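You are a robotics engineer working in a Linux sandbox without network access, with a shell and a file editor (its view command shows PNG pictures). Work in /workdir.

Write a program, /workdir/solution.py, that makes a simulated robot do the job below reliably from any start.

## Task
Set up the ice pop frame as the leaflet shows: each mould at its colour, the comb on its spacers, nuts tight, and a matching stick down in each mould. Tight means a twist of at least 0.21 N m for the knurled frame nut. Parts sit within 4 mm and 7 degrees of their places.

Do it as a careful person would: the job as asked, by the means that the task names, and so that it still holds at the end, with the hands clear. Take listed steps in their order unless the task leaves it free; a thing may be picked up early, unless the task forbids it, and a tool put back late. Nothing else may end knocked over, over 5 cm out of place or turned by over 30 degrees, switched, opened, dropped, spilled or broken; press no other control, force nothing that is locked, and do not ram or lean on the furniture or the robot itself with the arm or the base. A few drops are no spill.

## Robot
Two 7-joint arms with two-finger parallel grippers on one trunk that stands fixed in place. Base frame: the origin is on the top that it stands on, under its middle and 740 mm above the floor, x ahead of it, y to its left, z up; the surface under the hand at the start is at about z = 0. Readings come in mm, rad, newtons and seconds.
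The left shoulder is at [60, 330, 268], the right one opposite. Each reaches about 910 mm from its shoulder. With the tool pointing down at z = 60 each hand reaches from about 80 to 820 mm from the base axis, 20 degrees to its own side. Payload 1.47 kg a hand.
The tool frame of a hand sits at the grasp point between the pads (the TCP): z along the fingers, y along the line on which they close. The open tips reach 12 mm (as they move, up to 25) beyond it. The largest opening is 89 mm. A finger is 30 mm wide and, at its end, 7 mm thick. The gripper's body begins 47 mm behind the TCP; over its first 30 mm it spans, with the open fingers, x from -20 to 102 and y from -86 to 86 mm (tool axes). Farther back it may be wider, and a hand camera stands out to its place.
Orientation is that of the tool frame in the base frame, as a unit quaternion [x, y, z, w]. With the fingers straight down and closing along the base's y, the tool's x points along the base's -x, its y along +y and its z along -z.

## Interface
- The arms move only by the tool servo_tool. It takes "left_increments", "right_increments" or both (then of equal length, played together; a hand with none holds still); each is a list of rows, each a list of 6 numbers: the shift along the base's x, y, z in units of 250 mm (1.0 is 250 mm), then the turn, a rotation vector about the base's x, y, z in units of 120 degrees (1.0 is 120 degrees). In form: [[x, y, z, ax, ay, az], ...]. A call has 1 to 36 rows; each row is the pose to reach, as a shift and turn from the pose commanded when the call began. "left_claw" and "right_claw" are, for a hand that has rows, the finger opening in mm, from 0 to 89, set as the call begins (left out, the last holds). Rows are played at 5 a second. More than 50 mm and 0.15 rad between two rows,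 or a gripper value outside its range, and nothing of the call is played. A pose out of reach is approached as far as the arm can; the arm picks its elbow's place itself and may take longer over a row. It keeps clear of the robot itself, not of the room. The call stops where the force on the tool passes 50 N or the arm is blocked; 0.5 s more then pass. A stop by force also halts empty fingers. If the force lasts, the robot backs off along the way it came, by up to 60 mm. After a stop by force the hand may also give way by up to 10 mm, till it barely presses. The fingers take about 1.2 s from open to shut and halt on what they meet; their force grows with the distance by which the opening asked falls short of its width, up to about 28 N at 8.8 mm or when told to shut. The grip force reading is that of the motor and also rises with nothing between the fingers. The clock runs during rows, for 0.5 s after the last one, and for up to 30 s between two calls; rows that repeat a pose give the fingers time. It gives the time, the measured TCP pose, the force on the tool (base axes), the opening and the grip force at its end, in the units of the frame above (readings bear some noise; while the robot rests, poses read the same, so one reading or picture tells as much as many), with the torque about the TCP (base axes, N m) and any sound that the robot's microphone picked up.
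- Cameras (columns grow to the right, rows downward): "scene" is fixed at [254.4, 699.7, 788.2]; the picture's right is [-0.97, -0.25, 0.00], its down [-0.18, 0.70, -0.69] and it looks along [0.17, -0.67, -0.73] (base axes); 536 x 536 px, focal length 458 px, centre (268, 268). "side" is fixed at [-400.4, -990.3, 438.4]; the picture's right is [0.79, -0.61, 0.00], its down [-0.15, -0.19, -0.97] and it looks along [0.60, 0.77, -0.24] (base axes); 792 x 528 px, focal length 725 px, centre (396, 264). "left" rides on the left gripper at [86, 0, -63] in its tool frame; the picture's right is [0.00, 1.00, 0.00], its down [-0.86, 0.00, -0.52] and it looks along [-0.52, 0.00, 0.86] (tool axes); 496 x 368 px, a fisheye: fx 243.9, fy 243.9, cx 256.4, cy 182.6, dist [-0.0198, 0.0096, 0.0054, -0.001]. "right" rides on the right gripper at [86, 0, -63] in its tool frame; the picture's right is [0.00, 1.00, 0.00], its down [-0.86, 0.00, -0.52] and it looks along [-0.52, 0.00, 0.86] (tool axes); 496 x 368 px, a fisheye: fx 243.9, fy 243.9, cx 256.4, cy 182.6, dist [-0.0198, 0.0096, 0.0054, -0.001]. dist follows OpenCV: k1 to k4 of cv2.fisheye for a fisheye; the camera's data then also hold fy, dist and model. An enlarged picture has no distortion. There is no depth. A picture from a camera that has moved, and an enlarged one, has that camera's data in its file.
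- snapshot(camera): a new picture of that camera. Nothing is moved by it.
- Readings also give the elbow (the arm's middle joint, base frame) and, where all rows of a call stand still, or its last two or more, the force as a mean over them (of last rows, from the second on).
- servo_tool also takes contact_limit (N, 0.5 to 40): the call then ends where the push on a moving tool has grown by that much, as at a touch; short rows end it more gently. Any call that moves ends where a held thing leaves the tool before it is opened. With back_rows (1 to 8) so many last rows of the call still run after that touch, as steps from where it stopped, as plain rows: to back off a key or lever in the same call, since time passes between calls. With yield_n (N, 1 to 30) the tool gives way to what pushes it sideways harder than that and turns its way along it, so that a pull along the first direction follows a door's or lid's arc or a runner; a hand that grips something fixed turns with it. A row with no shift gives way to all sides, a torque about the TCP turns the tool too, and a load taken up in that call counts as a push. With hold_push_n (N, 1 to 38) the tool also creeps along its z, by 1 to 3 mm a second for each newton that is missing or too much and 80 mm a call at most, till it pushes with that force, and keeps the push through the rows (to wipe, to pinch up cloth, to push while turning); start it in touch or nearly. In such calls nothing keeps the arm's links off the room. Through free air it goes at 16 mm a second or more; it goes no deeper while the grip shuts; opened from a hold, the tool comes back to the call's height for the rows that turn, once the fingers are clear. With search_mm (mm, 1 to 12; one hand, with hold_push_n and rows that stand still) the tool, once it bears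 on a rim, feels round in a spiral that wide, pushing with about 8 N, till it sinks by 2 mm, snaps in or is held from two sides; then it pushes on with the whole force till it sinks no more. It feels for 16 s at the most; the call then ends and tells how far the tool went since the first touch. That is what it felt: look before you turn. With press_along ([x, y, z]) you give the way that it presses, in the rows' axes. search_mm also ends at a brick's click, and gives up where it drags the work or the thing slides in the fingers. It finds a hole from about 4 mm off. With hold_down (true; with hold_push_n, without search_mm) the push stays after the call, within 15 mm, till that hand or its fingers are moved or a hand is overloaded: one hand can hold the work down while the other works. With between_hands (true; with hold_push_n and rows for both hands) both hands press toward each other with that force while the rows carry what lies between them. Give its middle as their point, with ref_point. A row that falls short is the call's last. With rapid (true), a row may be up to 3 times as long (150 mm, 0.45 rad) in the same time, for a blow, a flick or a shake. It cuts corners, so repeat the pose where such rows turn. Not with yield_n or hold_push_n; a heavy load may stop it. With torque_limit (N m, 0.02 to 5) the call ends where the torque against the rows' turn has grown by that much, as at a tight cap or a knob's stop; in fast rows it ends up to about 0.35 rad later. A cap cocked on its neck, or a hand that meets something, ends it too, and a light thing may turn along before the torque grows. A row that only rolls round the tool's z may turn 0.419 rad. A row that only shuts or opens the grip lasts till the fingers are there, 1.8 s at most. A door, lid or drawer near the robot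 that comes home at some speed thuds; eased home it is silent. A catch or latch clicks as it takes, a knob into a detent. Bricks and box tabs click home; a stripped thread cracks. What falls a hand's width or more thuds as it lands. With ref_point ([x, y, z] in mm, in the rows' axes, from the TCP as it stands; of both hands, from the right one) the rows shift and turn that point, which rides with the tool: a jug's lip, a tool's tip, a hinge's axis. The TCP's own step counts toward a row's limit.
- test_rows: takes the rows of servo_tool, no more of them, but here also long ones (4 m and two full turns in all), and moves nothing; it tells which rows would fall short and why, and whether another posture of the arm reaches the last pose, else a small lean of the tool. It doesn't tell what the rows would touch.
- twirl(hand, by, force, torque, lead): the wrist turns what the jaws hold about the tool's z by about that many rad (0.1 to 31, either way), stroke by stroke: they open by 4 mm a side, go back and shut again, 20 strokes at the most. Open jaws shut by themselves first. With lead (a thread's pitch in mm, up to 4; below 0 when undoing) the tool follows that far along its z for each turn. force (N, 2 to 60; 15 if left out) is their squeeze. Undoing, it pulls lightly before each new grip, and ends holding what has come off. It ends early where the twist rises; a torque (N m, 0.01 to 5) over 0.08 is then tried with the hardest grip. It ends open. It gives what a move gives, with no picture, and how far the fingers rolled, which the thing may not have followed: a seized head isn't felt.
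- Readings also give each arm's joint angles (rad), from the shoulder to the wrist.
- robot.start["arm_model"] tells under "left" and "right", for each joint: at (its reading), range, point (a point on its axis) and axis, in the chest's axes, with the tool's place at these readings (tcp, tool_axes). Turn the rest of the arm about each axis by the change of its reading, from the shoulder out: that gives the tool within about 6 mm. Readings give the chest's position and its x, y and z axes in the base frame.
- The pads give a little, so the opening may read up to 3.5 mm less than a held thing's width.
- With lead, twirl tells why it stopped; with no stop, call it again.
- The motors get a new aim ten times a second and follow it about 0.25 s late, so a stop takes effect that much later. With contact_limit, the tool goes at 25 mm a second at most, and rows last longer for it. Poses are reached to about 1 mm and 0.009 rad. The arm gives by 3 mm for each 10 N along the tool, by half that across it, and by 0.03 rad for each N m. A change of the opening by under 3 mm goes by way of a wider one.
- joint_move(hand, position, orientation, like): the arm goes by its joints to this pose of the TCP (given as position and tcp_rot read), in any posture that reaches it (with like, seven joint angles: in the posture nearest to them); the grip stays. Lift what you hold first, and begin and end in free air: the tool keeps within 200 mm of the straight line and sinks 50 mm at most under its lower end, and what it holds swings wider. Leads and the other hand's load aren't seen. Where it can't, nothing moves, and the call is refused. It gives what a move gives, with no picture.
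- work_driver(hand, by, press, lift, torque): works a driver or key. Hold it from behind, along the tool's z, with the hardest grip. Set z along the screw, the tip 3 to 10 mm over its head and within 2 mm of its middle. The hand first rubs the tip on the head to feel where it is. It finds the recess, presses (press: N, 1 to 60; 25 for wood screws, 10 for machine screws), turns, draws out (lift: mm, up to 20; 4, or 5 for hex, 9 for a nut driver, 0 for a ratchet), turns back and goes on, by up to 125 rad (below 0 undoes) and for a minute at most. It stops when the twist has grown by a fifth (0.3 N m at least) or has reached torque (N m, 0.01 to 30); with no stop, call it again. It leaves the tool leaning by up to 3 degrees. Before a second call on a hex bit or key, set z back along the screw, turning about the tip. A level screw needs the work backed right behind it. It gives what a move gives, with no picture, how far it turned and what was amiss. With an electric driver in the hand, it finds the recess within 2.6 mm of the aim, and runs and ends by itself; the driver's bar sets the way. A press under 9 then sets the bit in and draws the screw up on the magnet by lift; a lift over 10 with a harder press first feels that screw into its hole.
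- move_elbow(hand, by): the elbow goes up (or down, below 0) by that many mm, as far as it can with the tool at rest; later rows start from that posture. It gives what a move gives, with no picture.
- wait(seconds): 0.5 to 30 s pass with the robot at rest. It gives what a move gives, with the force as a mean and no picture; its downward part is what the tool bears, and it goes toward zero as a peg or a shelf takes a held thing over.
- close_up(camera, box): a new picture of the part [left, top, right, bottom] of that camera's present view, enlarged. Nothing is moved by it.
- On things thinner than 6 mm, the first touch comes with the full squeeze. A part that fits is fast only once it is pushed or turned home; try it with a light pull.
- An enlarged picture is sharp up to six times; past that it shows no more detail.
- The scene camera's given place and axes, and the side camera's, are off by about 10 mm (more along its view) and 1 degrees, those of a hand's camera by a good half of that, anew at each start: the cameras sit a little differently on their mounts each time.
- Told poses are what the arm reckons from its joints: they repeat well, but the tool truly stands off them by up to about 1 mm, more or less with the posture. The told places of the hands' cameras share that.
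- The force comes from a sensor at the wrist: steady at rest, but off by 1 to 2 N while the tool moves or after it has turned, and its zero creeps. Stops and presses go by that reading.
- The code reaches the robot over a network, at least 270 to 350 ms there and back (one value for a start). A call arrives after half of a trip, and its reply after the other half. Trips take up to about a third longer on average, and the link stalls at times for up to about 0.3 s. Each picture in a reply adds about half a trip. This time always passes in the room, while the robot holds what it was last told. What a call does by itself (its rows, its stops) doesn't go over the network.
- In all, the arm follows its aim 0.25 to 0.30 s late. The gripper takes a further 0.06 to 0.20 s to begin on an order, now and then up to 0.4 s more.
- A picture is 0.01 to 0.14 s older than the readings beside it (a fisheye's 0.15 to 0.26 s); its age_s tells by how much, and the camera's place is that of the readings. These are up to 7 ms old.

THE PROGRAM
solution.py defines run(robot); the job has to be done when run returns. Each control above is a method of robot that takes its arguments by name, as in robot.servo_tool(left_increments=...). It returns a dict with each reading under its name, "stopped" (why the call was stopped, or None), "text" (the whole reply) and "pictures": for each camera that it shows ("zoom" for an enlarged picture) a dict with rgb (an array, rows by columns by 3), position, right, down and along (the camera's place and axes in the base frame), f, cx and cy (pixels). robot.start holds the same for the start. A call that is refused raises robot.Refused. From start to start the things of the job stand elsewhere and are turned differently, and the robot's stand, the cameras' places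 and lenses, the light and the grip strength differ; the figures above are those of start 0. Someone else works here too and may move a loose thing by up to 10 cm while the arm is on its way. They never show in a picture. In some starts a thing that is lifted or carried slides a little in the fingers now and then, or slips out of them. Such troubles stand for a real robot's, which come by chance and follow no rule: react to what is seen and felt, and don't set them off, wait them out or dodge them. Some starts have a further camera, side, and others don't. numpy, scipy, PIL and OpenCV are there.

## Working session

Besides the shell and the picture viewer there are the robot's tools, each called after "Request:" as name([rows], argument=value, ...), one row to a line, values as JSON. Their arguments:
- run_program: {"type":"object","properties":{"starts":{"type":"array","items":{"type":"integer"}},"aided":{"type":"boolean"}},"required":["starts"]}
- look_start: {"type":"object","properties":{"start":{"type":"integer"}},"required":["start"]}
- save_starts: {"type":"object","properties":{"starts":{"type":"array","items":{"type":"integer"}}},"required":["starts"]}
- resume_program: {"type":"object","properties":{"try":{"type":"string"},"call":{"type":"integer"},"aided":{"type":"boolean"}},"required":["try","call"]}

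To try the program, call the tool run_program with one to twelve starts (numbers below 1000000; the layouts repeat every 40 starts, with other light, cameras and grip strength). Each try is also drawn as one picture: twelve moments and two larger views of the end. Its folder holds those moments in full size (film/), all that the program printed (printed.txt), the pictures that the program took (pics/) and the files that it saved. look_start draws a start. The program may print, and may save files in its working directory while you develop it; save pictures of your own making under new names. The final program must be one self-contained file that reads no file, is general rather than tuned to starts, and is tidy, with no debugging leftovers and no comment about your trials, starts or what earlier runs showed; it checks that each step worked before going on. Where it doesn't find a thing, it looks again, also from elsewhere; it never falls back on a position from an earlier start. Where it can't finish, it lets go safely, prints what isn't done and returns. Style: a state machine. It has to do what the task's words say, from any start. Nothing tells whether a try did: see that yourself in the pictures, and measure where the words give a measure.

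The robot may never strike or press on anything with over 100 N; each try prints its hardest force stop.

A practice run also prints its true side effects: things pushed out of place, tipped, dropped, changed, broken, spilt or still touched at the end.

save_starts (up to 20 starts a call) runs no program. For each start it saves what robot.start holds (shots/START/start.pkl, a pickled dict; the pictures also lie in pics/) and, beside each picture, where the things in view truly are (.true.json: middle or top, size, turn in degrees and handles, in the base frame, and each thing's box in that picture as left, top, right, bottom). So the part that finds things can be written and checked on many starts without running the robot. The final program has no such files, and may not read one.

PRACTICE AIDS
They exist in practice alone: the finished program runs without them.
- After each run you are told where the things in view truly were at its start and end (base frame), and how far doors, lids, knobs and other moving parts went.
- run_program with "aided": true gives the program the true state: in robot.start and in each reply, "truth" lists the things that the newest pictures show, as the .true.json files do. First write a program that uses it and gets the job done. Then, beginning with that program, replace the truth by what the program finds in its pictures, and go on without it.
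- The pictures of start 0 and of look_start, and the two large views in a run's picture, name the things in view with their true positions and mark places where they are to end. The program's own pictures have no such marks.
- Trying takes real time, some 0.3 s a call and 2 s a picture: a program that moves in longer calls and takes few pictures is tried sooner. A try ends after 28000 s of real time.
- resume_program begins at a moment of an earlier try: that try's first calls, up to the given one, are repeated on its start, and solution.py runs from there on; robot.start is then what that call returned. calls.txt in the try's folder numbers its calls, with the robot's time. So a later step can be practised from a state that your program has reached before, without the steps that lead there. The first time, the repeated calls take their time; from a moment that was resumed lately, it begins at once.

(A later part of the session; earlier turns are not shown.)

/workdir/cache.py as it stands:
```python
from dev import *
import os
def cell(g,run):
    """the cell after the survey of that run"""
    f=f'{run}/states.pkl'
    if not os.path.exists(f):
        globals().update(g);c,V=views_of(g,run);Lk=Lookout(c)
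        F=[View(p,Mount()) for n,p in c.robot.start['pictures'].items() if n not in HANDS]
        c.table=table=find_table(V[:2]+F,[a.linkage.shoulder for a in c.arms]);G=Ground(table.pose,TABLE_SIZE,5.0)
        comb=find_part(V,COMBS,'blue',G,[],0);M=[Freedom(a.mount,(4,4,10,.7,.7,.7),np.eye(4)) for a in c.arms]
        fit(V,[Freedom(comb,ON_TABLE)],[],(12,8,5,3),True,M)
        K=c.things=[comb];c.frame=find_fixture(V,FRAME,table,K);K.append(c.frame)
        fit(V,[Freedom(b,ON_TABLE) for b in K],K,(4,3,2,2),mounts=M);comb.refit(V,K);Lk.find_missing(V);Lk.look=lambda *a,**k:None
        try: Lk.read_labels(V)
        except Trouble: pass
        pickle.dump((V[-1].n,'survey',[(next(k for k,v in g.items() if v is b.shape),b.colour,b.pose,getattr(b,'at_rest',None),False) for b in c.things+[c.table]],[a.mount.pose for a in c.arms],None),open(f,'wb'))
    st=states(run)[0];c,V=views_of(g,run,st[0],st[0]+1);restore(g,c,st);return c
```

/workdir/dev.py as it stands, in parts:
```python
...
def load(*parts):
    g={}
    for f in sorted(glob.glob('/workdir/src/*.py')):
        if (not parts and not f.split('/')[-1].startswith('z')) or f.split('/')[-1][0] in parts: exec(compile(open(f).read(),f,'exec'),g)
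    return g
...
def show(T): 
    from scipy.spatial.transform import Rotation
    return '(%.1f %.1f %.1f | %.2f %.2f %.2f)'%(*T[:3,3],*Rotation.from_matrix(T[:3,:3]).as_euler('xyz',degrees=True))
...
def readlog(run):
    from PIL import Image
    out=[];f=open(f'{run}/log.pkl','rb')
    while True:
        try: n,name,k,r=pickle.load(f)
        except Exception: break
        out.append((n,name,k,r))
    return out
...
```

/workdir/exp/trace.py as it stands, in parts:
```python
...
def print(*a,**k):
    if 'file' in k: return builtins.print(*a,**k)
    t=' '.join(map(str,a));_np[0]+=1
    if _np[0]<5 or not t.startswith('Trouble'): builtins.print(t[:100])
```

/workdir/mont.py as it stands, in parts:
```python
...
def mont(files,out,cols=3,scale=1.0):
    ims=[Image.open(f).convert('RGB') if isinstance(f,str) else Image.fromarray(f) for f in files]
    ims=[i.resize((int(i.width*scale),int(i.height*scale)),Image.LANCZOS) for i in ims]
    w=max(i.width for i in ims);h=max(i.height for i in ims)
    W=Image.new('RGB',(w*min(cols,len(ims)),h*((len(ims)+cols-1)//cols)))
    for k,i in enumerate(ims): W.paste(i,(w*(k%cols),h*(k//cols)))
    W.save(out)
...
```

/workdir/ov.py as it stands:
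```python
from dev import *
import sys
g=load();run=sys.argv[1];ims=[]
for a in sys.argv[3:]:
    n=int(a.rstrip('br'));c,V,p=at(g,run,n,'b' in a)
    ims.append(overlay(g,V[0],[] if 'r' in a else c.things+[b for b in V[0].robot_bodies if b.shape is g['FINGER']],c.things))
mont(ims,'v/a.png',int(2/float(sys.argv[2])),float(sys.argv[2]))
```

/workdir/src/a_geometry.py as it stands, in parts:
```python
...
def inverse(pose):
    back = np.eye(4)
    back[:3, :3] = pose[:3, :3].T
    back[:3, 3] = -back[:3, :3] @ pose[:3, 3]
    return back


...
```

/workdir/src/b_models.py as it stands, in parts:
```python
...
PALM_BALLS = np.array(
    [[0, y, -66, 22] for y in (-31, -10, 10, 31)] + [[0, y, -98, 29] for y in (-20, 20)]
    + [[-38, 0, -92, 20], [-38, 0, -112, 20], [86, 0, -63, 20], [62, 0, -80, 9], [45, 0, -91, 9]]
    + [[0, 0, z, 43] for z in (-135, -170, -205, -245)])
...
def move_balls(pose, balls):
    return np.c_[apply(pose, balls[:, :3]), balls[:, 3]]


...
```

Request:
run_program(starts=[33,15,0,3])

```text
start 33: the program ran to its end; ended at 1009 s after 446 calls; force stops 0; side effects: none; picture: runs/021_start33/film.png
truly, at the start (base frame, mm): ice pop frame middle [291.0, 153.0, 65.0], turned -133.0 degrees; orange pop mould middle [557.0, 341.0, 50.0], turned -135.0 degrees; pink pop mould middle [401.0, 467.0, 13.0], turned 109.0 degrees; green pop mould middle [689.0, 373.0, 42.0], turned -64.0 degrees; orange pop mould middle [496.0, 402.0, 50.0], turned -135.0 degrees; green pop mould middle [482.0, 211.0, 42.0], turned -17.0 degrees; pink pop mould middle [635.0, 265.0, 42.0], turned 102.0 degrees; orange pop stick middle [83.0, -160.0, 62.0], turned -129.0 degrees; pink pop stick middle [160.0, -160.0, 62.0], turned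 -129.0 degrees; green pop stick middle [130.0, -197.0, 62.0], turned -129.0 degrees; orange pop stick middle [190.0, -123.0, 62.0], turned -129.0 degrees; green pop stick middle [144.0, -85.0, 62.0], turned -129.0 degrees; pink pop stick middle [113.0, -122.0, 62.0], turned -129.0 degrees; stick comb middle [202.0, 195.0, 6.0], turned -133.0 degrees; spacer middle [209.0, 426.0, 11.0], turned -125.0 degrees; spacer middle [97.0, 199.0, 11.0], turned -152.0 degrees
truly, at the end (base frame, mm): ice pop frame middle [291.0, 153.0, 65.0], turned -133.0 degrees; orange pop mould middle [276.0, 135.0, 52.0], turned -133.0 degrees; pink pop mould middle [208.0, 65.0, 52.0], turned -134.0 degrees; green pop mould middle [309.0, 170.0, 52.0], turned -133.0 degrees; orange pop mould middle [374.0, 240.0, 52.0], turned -133.0 degrees; green pop mould middle [242.0, 100.0, 52.0], turned 46.0 degrees; pink pop mould middle [342.0, 204.0, 52.0], turned 47.0 degrees; orange pop stick middle [276.0, 136.0, 96.0], turned -134.0 degrees; pink pop stick middle [341.0, 205.0, 96.0], turned -133.0 degrees; green pop stick middle [243.0, 101.0, 96.0], turned -133.0 degrees; orange pop stick middle [374.0, 240.0, 96.0], turned -132.0 degrees; green pop stick middle [308.0, 171.0, 96.0], turned -134.0 degrees; pink pop stick middle [210.0, 65.0, 96.0], turned -134.0 degrees; stick comb middle [292.0, 153.0, 108.0], turned -133.0 degrees; spacer middle [408.0, 276.0, 91.0], turned -76.0 degrees; spacer middle [174.0, 29.0, 91.0], turned -132.0 degrees
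Trouble in 'check': the blue comb isn't where it was put
The frame is set up.
t 1008.4 calls 446

start 15: the program ran to its end; ended at 841 s after 471 calls; force stops 0; side effects: none; picture: runs/021_start15/film.png
truly, at the start (base frame, mm): ice pop frame middle [276.0, -77.0, 65.0], turned -87.0 degrees; orange pop mould middle [273.0, 224.0, 50.0], turned -92.0 degrees; pink pop mould middle [185.0, 166.0, 50.0], turned -92.0 degrees; green pop mould middle [292.0, 415.0, 42.0], turned -81.0 degrees; orange pop mould middle [187.0, 226.0, 50.0], turned -92.0 degrees; green pop mould middle [271.0, 164.0, 50.0], turned -92.0 degrees; pink pop mould middle [361.0, 221.0, 42.0], turned -56.0 degrees; orange pop stick middle [232.0, -449.0, 62.0], turned -107.0 degrees; pink pop stick middle [303.0, -421.0, 62.0], turned -107.0 degrees; green pop stick middle [289.0, -467.0, 62.0], turned -107.0 degrees; orange pop stick middle [317.0, -375.0, 62.0], turned -107.0 degrees; green pop stick middle [260.0, -357.0, 62.0], turned -107.0 degrees; pink pop stick middle [246.0, -403.0, 62.0], turned -107.0 degrees; stick comb middle [158.0, -76.0, 6.0], turned -85.0 degrees; spacer middle [-21.0, 89.0, 11.0], turned -106.0 degrees; spacer middle [149.0, -319.0, 11.0], turned 63.0 degrees
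truly, at the end (base frame, mm): ice pop frame middle [274.0, -76.0, 65.0], turned -87.0 degrees; orange pop mould middle [277.0, -100.0, 52.0], turned -87.0 degrees; pink pop mould middle [283.0, -197.0, 52.0], turned -87.0 degrees; green pop mould middle [275.0, -53.0, 52.0], turned -87.0 degrees; orange pop mould middle [269.0, 43.0, 52.0], turned -87.0 degrees; green pop mould middle [279.0, -149.0, 52.0], turned -86.0 degrees; pink pop mould middle [272.0, -5.0, 52.0], turned -87.0 degrees; orange pop stick middle [180.0, -564.0, 6.0], turned -148.0 degrees; pink pop stick middle [303.0, -421.0, 62.0], turned -107.0 degrees; green pop stick middle [289.0, -467.0, 62.0], turned -107.0 degrees; orange pop stick middle [317.0, -375.0, 62.0], turned -107.0 degrees; green pop stick middle [219.0, -649.0, 6.0], turned -145.0 degrees; pink pop stick middle [362.0, -550.0, 58.0], turned 58.0 degrees; stick comb middle [158.0, -76.0, 6.0], turned -85.0 degrees; spacer middle [266.0, 94.0, 91.0], turned -36.0 degrees; spacer middle [196.0, -405.0, 11.0], turned 61.0 degrees
Trouble in 'approach': the white spacer isn't where it was
Trouble in 'check': the pink stick isn't where it was put
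Trouble in 'check': the orange stick isn't where it was put
Trouble in 'check': the green stick isn't where it was put
Not done: white spacer at +170 mm, blue comb at +0 mm, yellow nut at -170 mm, yellow nut at +170 mm,
t 840.3 calls 471

start 0: the program ran to its end; ended at 1051 s after 472 calls; force stops 0; side effects: none; picture: runs/021_start0/film.png
truly, at the start (base frame, mm): ice pop frame middle [396.0, -80.0, 65.0], turned -102.0 degrees; orange pop mould middle [505.0, 233.0, 42.0], turned 9.0 degrees; pink pop mould middle [317.0, 175.0, 50.0], turned -90.0 degrees; green pop mould middle [283.0, 400.0, 13.0], turned -83.0 degrees; orange pop mould middle [317.0, 235.0, 50.0], turned -90.0 degrees; green pop mould middle [403.0, 175.0, 50.0], turned -90.0 degrees; pink pop mould middle [587.0, 281.0, 42.0], turned 158.0 degrees; orange pop stick middle [356.0, -421.0, 62.0], turned -96.0 degrees; pink pop stick middle [421.0, -380.0, 62.0], turned -96.0 degrees; green pop stick middle [416.0, -428.0, 62.0], turned -96.0 degrees; orange pop stick middle [427.0, -332.0, 62.0], turned -96.0 degrees; green pop stick middle [367.0, -326.0, 62.0], turned -96.0 degrees; pink pop stick middle [362.0, -374.0, 62.0], turned -96.0 degrees; stick comb middle [203.0, -82.0, 6.0], turned -86.0 degrees; spacer middle [230.0, 174.0, 11.0], turned -50.0 degrees; spacer middle [274.0, -171.0, 11.0], turned -34.0 degrees
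truly, at the end (base frame, mm): ice pop frame middle [396.0, -80.0, 65.0], turned -102.0 degrees; orange pop mould middle [422.0, 38.0, 52.0], turned 78.0 degrees; pink pop mould middle [373.0, -198.0, 52.0], turned -102.0 degrees; green pop mould middle [402.0, -57.0, 52.0], turned -102.0 degrees; orange pop mould middle [392.0, -103.0, 52.0], turned -102.0 degrees; green pop mould middle [383.0, -151.0, 52.0], turned -102.0 degrees; pink pop mould middle [412.0, -10.0, 52.0], turned 78.0 degrees; orange pop stick middle [393.0, -104.0, 96.0], turned -102.0 degrees; pink pop stick middle [413.0, -10.0, 96.0], turned -102.0 degrees; green pop stick middle [384.0, -150.0, 96.0], turned -102.0 degrees; orange pop stick middle [423.0, 37.0, 96.0], turned -100.0 degrees; green pop stick middle [403.0, -57.0, 96.0], turned -102.0 degrees; pink pop stick middle [373.0, -197.0, 96.0], turned -101.0 degrees; stick comb middle [398.0, -80.0, 108.0], turned -102.0 degrees; spacer middle [432.0, 87.0, 91.0], turned -77.0 degrees; spacer middle [362.0, -246.0, 91.0], turned -7.0 degrees
Trouble in 'carry': stopped in row 10 (left hand): the held thing left the tool; the commanded pose 
Trouble in 'check': the pink mould isn't where it was put
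Trouble in 'check': the yellow nut isn't where it was put
The frame is set up.
t 1050.8 calls 472

start 3: the program ran to its end; ended at 389 s after 222 calls; force stops 7, the hardest at 76 N; side effects: none; picture: runs/021_start3/film.png
truly, at the start (base frame, mm): ice pop frame middle [354.0, 170.0, 65.0], turned -90.0 degrees; orange pop mould middle [582.0, 463.0, 13.0], turned -17.0 degrees; pink pop mould middle [412.0, 461.0, 50.0], turned -100.0 degrees; green pop mould middle [432.0, 579.0, 50.0], turned -100.0 degrees; orange pop mould middle [422.0, 520.0, 50.0], turned -100.0 degrees; green pop mould middle [451.0, 287.0, 42.0], turned 43.0 degrees; pink pop mould middle [638.0, 602.0, 13.0], turned -147.0 degrees; orange pop stick middle [401.0, -204.0, 62.0], turned -92.0 degrees; pink pop stick middle [462.0, -158.0, 62.0], turned -92.0 degrees; green pop stick middle [461.0, -206.0, 62.0], turned -92.0 degrees; orange pop stick middle [464.0, -110.0, 62.0], turned -92.0 degrees; green pop stick middle [404.0, -108.0, 62.0], turned -92.0 degrees; pink pop stick middle [402.0, -156.0, 62.0], turned -92.0 degrees; stick comb middle [187.0, 141.0, 6.0], turned -99.0 degrees; spacer middle [201.0, 417.0, 11.0], turned 30.0 degrees; spacer middle [326.0, -77.0, 11.0], turned 117.0 degrees
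truly, at the end (base frame, mm): ice pop frame middle [354.0, 170.0, 65.0], turned -90.0 degrees; orange pop mould middle [355.0, 145.0, 52.0], turned -90.0 degrees; pink pop mould middle [355.0, 49.0, 52.0], turned -90.0 degrees; green pop mould middle [432.0, 579.0, 50.0], turned -100.0 degrees; orange pop mould middle [355.0, 290.0, 52.0], turned -90.0 degrees; green pop mould middle [451.0, 287.0, 42.0], turned 43.0 degrees; pink pop mould middle [624.0, 467.0, 13.0], turned -150.0 degrees; orange pop stick middle [401.0, -204.0, 62.0], turned -92.0 degrees; pink pop stick middle [462.0, -158.0, 62.0], turned -92.0 degrees; green pop stick middle [461.0, -206.0, 62.0], turned -92.0 degrees; orange pop stick middle [464.0, -110.0, 62.0], turned -92.0 degrees; green pop stick middle [404.0, -108.0, 62.0], turned -92.0 degrees; pink pop stick middle [402.0, -156.0, 62.0], turned -92.0 degrees; stick comb middle [187.0, 141.0, 6.0], turned -99.0 degrees; spacer middle [201.0, 417.0, 11.0], turned 30.0 degrees; spacer middle [326.0, -77.0, 11.0], turned 117.0 degrees
Trouble in 'approach': stopped in row 26 (left hand): the force on the tool passed its limit at 50 N
Trouble in 'approach': stopped in row 23 (left hand): the force on the tool passed its limit at 50 N
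Trouble in 'approach': stopped in row 17 (left hand): the force on the tool passed its limit at 55 N
Trouble in 'approach': stopped in row 23 (left hand): the force on the tool passed its limit at 50 N
Not done: pink mould at -72 mm, green mould at -24 mm, green mould at +72 mm, white spacer at -170 m
t 388.5 calls 222
```

```bash
cd /workdir && grep -v "^ *[0-9]* *[0-9]*     \(frame\|refit\|load\)" runs/021_start3/notes.txt | sed -n 1,42p | cut -c1-190
```

```text
 52    96 survey cpu 20 (354.6 169.5 0.0|0.0 -0.0 -89.9) (-9.5 -2.3 -12.0|-0.1 0.0 -0.4) (7.6 -5.4 4.4|0.2 0.3 0.3) missing 0 [] []
 52    96 == orange mould (421.3 518.5 8.0|0.0 0.0 79.6) left w56/70 p0 r0 cost 1.1 -> orange mould at -120 mm cpu 0.3
 58   110   grip 55.9 [0.  0.4 0.3]
 65   122   lower [0.0 0.2 0.8|0.1 0.1 0.2] [0.4 0.5 1.8] [ 0.    0.05 -0.01]
 68   125 == orange mould (540.6 473.3 9.5|-0.0 84.7 -16.8) left w56/70 p70 r0 cost 16.6 -> (623.0 408.5 0.0|0.0 0.0 -30.0) cpu 0.3
 74   136   grip 55.9 [-0.2 -0.3 -0.1]
 84   155   lower [0.4 -0.1 0.2|-0.0 0.0 -0.0] [-0.4 -0.1  1.6] [-0.03  0.05  0.  ]
 87   158 == orange mould (623.2 408.5 -0.0|0.0 -0.0 -30.1) left w56/70 p0 r0 cost 1.2 -> orange mould at +24 mm cpu 0.0
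 93   169   grip 55.9 [-0.2 -0.2  0.1]
102   187   lower [0.2 0.6 -0.3|0.1 -0.0 0.0] [ 0.   0.8 -0.3] [ 0.   -0.02  0.  ]
105   190 == pink mould (411.0 459.6 8.0|-0.0 -0.0 79.8) left w56/70 p0 r0 cost 1.8 -> pink mould at +120 mm cpu 0.1
111   201   grip 55.9 [ 0.4 -0.5  0.7]
118   213   lower [-0.3 -0.8 0.1|-0.2 0.0 0.1] [-0.1  0.8  1. ] [0.   0.05 0.  ]
121   216 == pink mould (601.4 576.8 9.5|-0.0 84.7 33.1) left w56/70 p80 r0 cost 2.5 -> (586.8 447.6 9.5|-0.0 84.7 30.0) cpu 0.2
123   224 stopped servo_tool stopped in row 26 (left hand): the force on the tool passed its limit at 50 N (the readings are from after the stop); the commanded pose is now the measured one
123   224 TROUBLE travel stopped in row 26 (left hand): the force on the tool passed its limit at 50 N (the readings are from after the stop); the commanded pose is now the measured one
123   224 TROUBLE approach stopped in row 26 (left hand): the force on the tool passed its limit at 50 N (the readings are from after the stop); the commanded pose is now the measured one
134   239   recover cpu 0.8
134   239 == pink mould (601.5 578.2 9.5|-0.0 84.7 32.9) left w84/89 p90 r0 cost 8.9 -> (586.8 447.6 9.5|-0.0 84.7 30.0) cpu 0.2
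140   249   grip 84.0 [-0.2  0.2  0.2]
147   259   lower [-0.3 -0.4 -0.4|-0.1 0.0 0.1] [ 0.4  0.4 -0.7] [-0.04  0.05  0.02]
150   262 == pink mould (586.6 446.0 9.5|-0.0 84.7 29.7) left w56/70 p70 r0 cost 17.1 -> (623.0 448.5 0.0|0.0 0.0 -60.0) cpu 0.2
152   268 stopped servo_tool stopped in row 23 (left hand): the force on the tool passed its limit at 50 N (the readings are from after the stop); the commanded pose is now the measured one
152   268 TROUBLE travel stopped in row 23 (left hand): the force on the tool passed its limit at 50 N (the readings are from after the stop); the commanded pose is now the measured one
152   268 TROUBLE approach stopped in row 23 (left hand): the force on the tool passed its limit at 50 N (the readings are from after the stop); the commanded pose is now the measured one
163   284   recover cpu 0.9
163   284 == pink mould (586.2 446.0 9.5|-0.0 84.7 29.8) left w56/70 p70 r0 cost 29.4 -> (623.0 448.5 0.0|0.0 0.0 -60.0) cpu 0.2
165   290 stopped servo_tool stopped in row 17 (left hand): the force on the tool passed its limit at 55 N (the readings are from after the stop); the commanded pose is now the measured one
165   290 TROUBLE travel stopped in row 17 (left hand): the force on the tool passed its limit at 55 N (the readings are from after the stop); the commanded pose is now the measured one
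165   290 TROUBLE approach stopped in row 17 (left hand): the force on the tool passed its limit at 55 N (the readings are from after the stop); the commanded pose is now the measured one
167   294 stopped servo_tool stopped in row 1 (left hand): the force on the tool changed by as much as was asked; the commanded pose now lies on the row's line, as far along as the tool got
178   308   recover cpu 1.1
178   308 == pink mould (586.2 446.0 9.5|-0.0 84.7 29.8) left w56/70 p70 r0 cost 40.9 -> (623.0 448.5 0.0|0.0 0.0 60.0) cpu 0.2
180   315 stopped servo_tool stopped in row 23 (left hand): the force on the tool passed its limit at 50 N (the readings are from after the stop); the commanded pose is now the measured one
180   315 TROUBLE travel stopped in row 23 (left hand): the force on the tool passed its limit at 50 N (the readings are from after the stop); the commanded pose is now the measured one
180   315 TROUBLE approach stopped in row 23 (left hand): the force on the tool passed its limit at 50 N (the readings are from after the stop); the commanded pose is now the measured one
191   331   recover cpu 0.8
191   331 == pink mould (586.3 445.9 9.5|-0.0 84.7 29.9) left w56/70 p70 r0 cost 52.9 -> (623.0 448.5 0.0|0.0 0.0 60.0) cpu 0.2
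193   337 stopped servo_tool stopped in row 17 (left hand): the force on the tool passed its limit at 59 N (the readings are from after the stop); the commanded pose is now the measured one
193   337 TROUBLE travel stopped in row 17 (left hand): the force on the tool passed its limit at 59 N (the readings are from after the stop); the commanded pose is now the measured one
193   337 TROUBLE approach stopped in row 17 (left hand): the force on the tool passed its limit at 59 N (the readings are from after the stop); the commanded pose is now the measured one
195   341 stopped servo_tool stopped in row 1 (left hand): the force on the tool changed by as much as was asked; the commanded pose now lies on the row's line, as far along as the tool got
```

View /workdir/runs/021_start3/film.png

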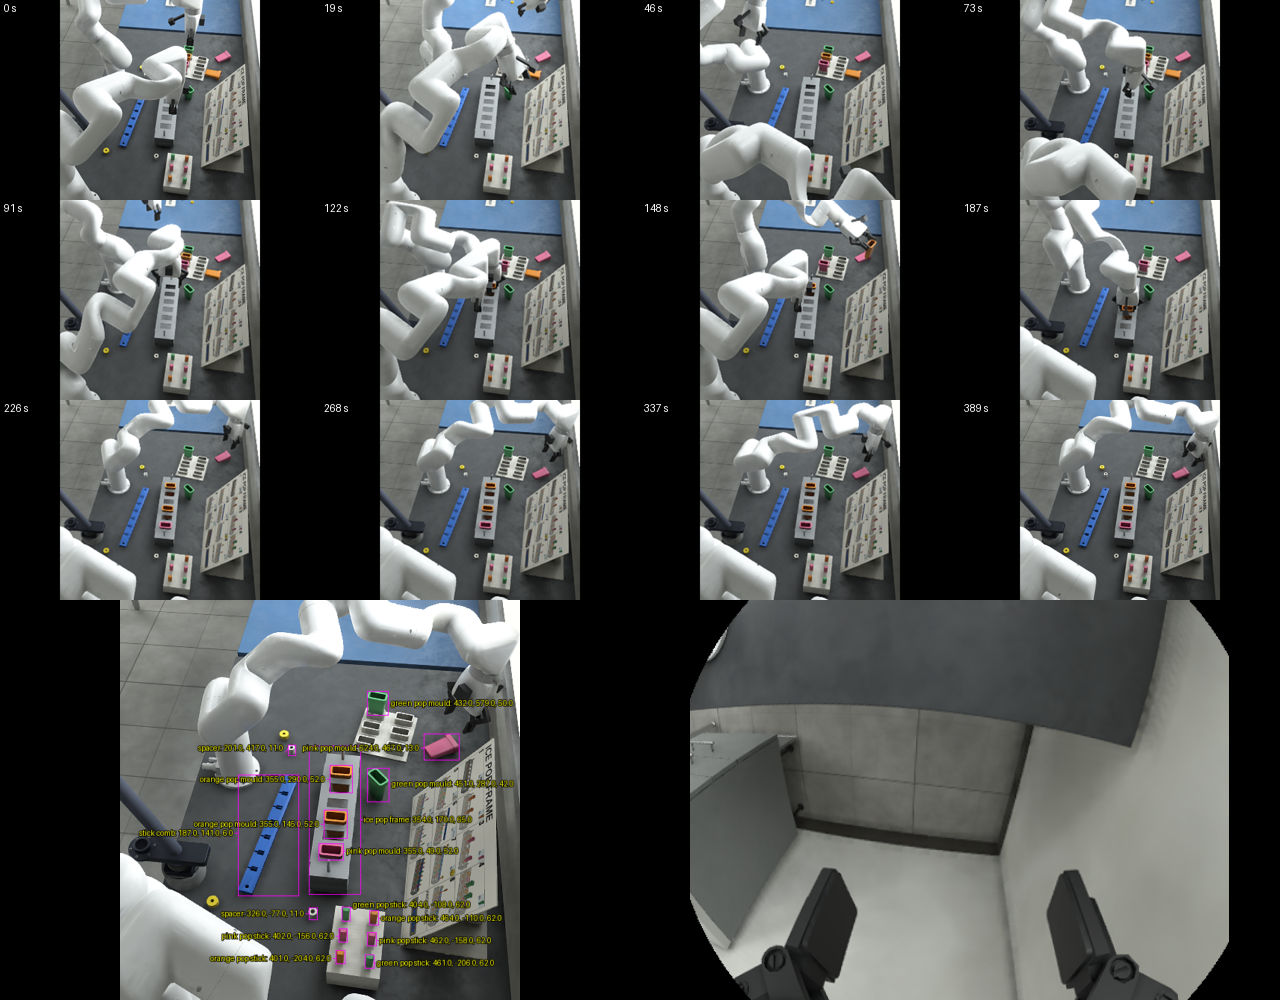

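```bash
cd /workdir && cat > d21.py <<'E'
from cache import *
g=load();globals().update(g)
run='runs/021_start3';c=cell(g,run);T=inverse(c.table.pose);print(show(c.table.pose))
for n,name,k,r in readlog(run):
    if isinstance(r,dict) and 'passed its' in (r.get('stopped') or ''):
        c.readings.update(r);a=c.arms[0];B=move_balls(T@a.pose,PALM_BALLS);b=B[np.argmax(B[:,0]+B[:,3])];print(n,np.round(b),'front',round(b[0]+b[3]-406),r['left_wrist_force'])
ims=[]
for run,cams in (('runs/021_start3',('side','scene')),('runs/021_start0',('side',))):
  c=cell(g,run)
  for cam in cams:
    p=c.robot.start['pictures'].get(cam)
    if p: ims.append(p['rgb'])
mont(ims,'v/a.png',3,.85)
E
python3 d21.py
```

```text
(359.0 162.0 0.0 | 0.00 0.00 0.00)
123 [376. 509. 178.  20.] front -10 [-1.9, -0.6, 0.3]
152 [375. 374. 195.  20.] front -11 [-1.3, -0.8, 0.6]
165 [376. 378. 165.  20.] front -10 [-1.0, -0.2, -0.4]
180 [378. 374. 195.  20.] front -8 [0.4, 0.4, 0.0]
193 [375. 379. 161.  20.] front -11 [-1.4, 0.3, -0.6]
208 [378. 369. 194.  20.] front -8 [-1.5, 0.5, -1.6]
221 [373. 370. 167.  20.] front -13 [-1.7, -0.6, -1.3]
```

View /workdir/v/a.png

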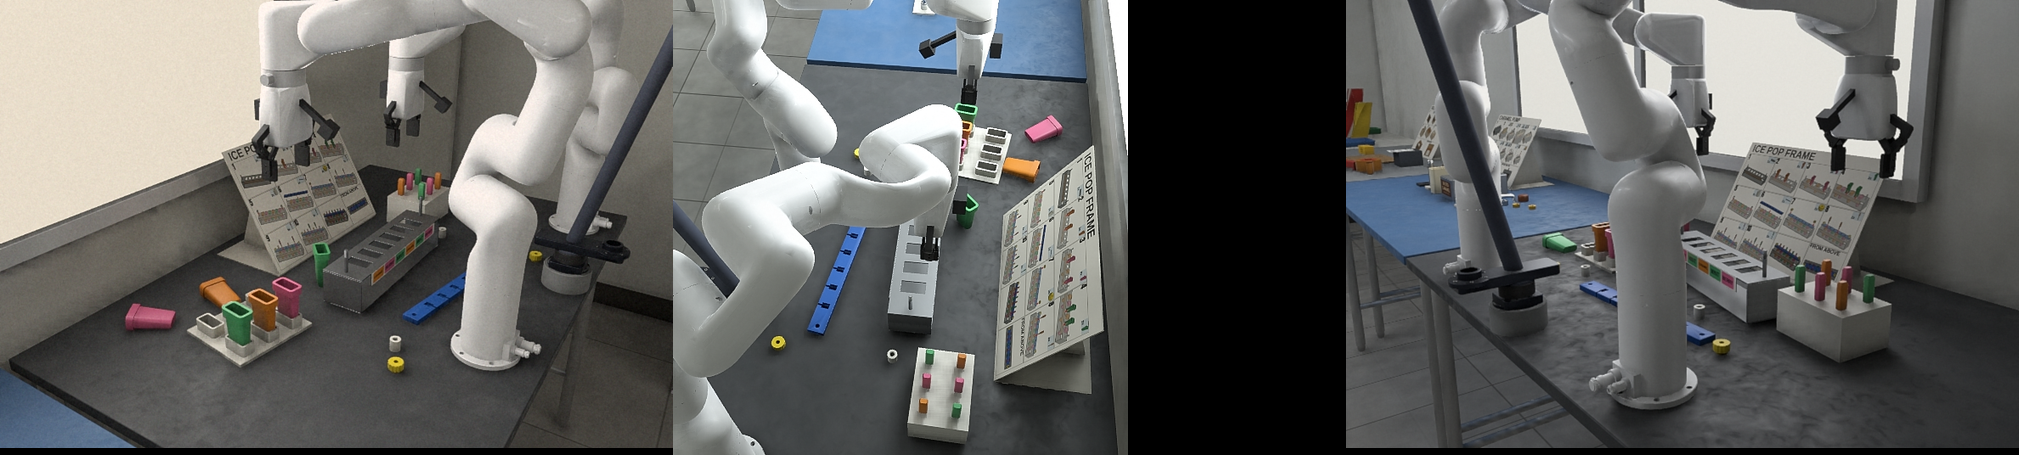

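```bash
cd /workdir && for s in 33 0; do grep -B7 -A4 "TROUBLE check" runs/021_start$s/notes.txt | cut -c1-150; echo; done; grep -h "twirl\|tighten\|inspect" runs/021_start{33,0}/notes.txt | cut -c1-120
```

```text
191   332   lower [-0.0 0.1 0.2|0.1 0.0 0.1] [ 0.3 -0.4  1.1] [-0.01  0.03  0.01]
194   335     frame True [0.3 -0.2 -0.1|0.0 -0.0 -0.0] 0.94 230
194   335     refit white spacer [-0.1 0.0 0.4|0.3 0.2 0.1] 0.89
194   335 == blue comb (202.4 195.0 -0.0|0.0 0.0 -133.3) right w40/40 p12 r0 cost 25.2 -> (176.2 219.6 -0.0|0.0 0.0 -133.3) cpu 0.8
199   342     refit blue comb [-0.6 -0.8 -0.0|0.0 -0.0 0.0] 0.81
200   345   grip 40.8 [0.  0.2 0.3]
204   349     refit blue comb [-6.4 5.1 -0.0|0.0 0.0 -179.6] 0.28
204   349 TROUBLE check the blue comb isn't where it was put
220   371     frame True [0.6 0.6 0.1|-0.0 -0.0 0.0] 0.87 1250
220   371   recover cpu 1.5
220   371 == blue comb (191.6 204.7 0.0|0.0 -0.0 -135.5) right w40/40 p12 r0 cost 24.5 -> (179.0 217.5 0.0|0.0 -0.0 -135.5) cpu 0.7
227   384     refit blue comb [-0.5 -0.4 -0.0|0.0 -0.0 0.1] 0.80

101   172 == pink mould (388.4 0.7 89.3|0.0 84.7 -102.9) left w56/63 p60 r10 cost 27.4 -> (303.0 56.5 0.0|0.0 0.0 -90.0) cpu 0.3
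105   177     refit pink mould [-0.8 -1.2 0.0|0.0 0.0 0.5] 0.71
107   184   grip 57.5 [-0.5  0.7  2.6]
113   191     load [0.0 0.0 0.0|0.0 0.0 0.0] 0.09 498
114   195 stopped servo_tool stopped in row 3 (left hand): the force on the tool changed by as much as was asked; the commanded pose now lies on the r
114   195   lower [0.3 -1.0 7.1|-0.1 -0.1 0.2] [0.3 0.  0.5] [-0.04 -0.06  0.01]
117   198     refit pink mould [-4.1 -3.9 -0.0|0.0 0.0 -2.8] 0.36
117   198 TROUBLE check the pink mould isn't where it was put
130   219     frame True [-0.5 -0.0 0.1|-0.0 -0.0 -0.0] 0.88 2404
130   219   recover cpu 1.0
130   219 == pink mould (298.1 50.3 0.0|0.0 -0.0 77.4) right w56/70 p0 r0 cost 1.0 -> pink mould at +120 mm cpu 0.0
134   224     refit pink mould [-0.3 0.1 0.0|-0.0 0.0 0.4] 0.93
--
313   668   grip 27.2 [-0.1  0.   0.4]
319   673     load [-0.2 -0.1 -0.1|-0.1 0.2 0.0] 0.96 314
319   673     frame True [-0.2 1.1 0.5|-0.0 0.0 -0.0] 0.97 322
320   678 stopped servo_tool stopped in row 8 (left hand): the force on the tool changed by as much as was asked; the commanded pose now lies on the r
320   678   lower [0.3 0.7 7.6|0.0 -0.1 -0.1] [0.1 0.  1. ] [ 0.    0.01 -0.02]
323   682     frame True [0.1 -0.1 -0.3|-0.0 0.0 0.0] 0.97 324
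323   682     refit yellow nut [3.9 -4.4 0.4|-2.7 1.9 0.6] 0.36
323   682 TROUBLE check the yellow nut isn't where it was put
334   698     frame True [0.2 -0.6 0.5|0.0 -0.0 0.0] 0.77 1136
334   698   recover cpu 1.0
334   698 == yellow nut (432.2 86.3 121.7|-0.0 -0.0 -101.9) right w28/42 p0 r0 cost 3.0 -> yellow nut at -170 mm cpu 0.4
342   714     refit yellow nut [-0.4 -0.2 0.0|0.0 0.0 -0.0] 0.87

278   528   tighten [1.0 0.3 4.0|0.0 -0.0 -0.0] [-2.2 -0.9  0.8] [ 0.11 -0.23  0.06]
289   623 stopped twirl the twist at the wrist rose to the torque asked for
289   623   tighten [2.4 2.1 3.6|0.0 -0.0 -0.0] [-0.4  0.1  0.2] [-0.02 -0.03  0.01]
321   733   tighten [0.6 1.5 4.0|-0.0 -0.0 0.0] [-5.  -2.1  1.2] [ 0.26 -0.54  0.1 ]
332   825 stopped twirl the twist at the wrist rose to the torque asked for
332   825   tighten [1.6 -1.0 3.6|0.0 -0.0 -0.0] [-1.2 -0.6  0.6] [ 0.08 -0.12  0.03]
446  1008   inspect cpu 1.2
287   541   tighten [-0.7 0.6 3.9|0.0 -0.0 -0.0] [-0.8  0.2  0.5] [-0.07  0.03  0.19]
298   634 stopped twirl the twist at the wrist rose to the torque asked for
298   634   tighten [2.5 -1.8 3.7|0.0 -0.0 -0.0] [-0.3  0.1  0.1] [-0.03  0.02  0.09]
344   784   tighten [-0.4 -0.2 3.8|0.0 0.0 -0.0] [-0.1  0.   0.3] [ 0.   -0.01  0.  ]
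355   873 stopped twirl the twist at the wrist rose to the torque asked for
355   873   tighten [-0.4 2.0 3.7|0.0 -0.0 -0.0] [-0.1  0.2 -0.1] [-0.05  0.    0.01]
472  1051   inspect cpu 1.3
```

```bash
cd /workdir && python3 ov.py runs/021_start0 0.4 105 112 113 117 134; sed -n 14,30p runs/021_start0/notes.txt | cut -c1-150
```

```text
 77   133     frame True [-0.1 0.5 0.1|0.0 -0.0 -0.0] 0.85 735
 78   140   lower [-0.4 0.0 -0.2|-0.2 0.1 0.0] [0.2 0.2 0.2] [-0.03  0.    0.  ]
 81   143     frame True [0.1 -0.3 0.3|-0.0 0.0 0.0] 0.97 463
 81   143     refit orange mould [0.0 -0.5 0.5|-0.4 0.1 -0.0] 1.02
 81   143 == pink mould (317.3 174.6 8.0|-0.0 -0.0 89.4) left w56/70 p0 r0 cost 1.1 -> pink mould at +120 mm cpu 0.0
 85   146     refit pink mould [-0.4 0.6 0.0|-0.0 0.0 0.5] 0.91
 87   152   grip 56.1 [-0.5 -0.2  0.2]
 90   157 stopped servo_tool stopped in row 10 (left hand): the held thing left the tool; the commanded pose is now the measured one
 90   157 TROUBLE travel stopped in row 10 (left hand): the held thing left the tool; the commanded pose is now the measured one
 90   157 TROUBLE carry stopped in row 10 (left hand): the held thing left the tool; the commanded pose is now the measured one
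101   172     frame True [0.0 -0.0 0.1|0.0 -0.0 0.0] 0.83 2441
101   172   recover cpu 1.1
101   172 == pink mould (388.4 0.7 89.3|0.0 84.7 -102.9) left w56/63 p60 r10 cost 27.4 -> (303.0 56.5 0.0|0.0 0.0 -90.0) cpu 0.3
105   177     refit pink mould [-0.8 -1.2 0.0|0.0 0.0 0.5] 0.71
107   184   grip 57.5 [-0.5  0.7  2.6]
113   191     load [0.0 0.0 0.0|0.0 0.0 0.0] 0.09 498
114   195 stopped servo_tool stopped in row 3 (left hand): the force on the tool changed by as much as was asked; the commanded pose now lies on the r
```

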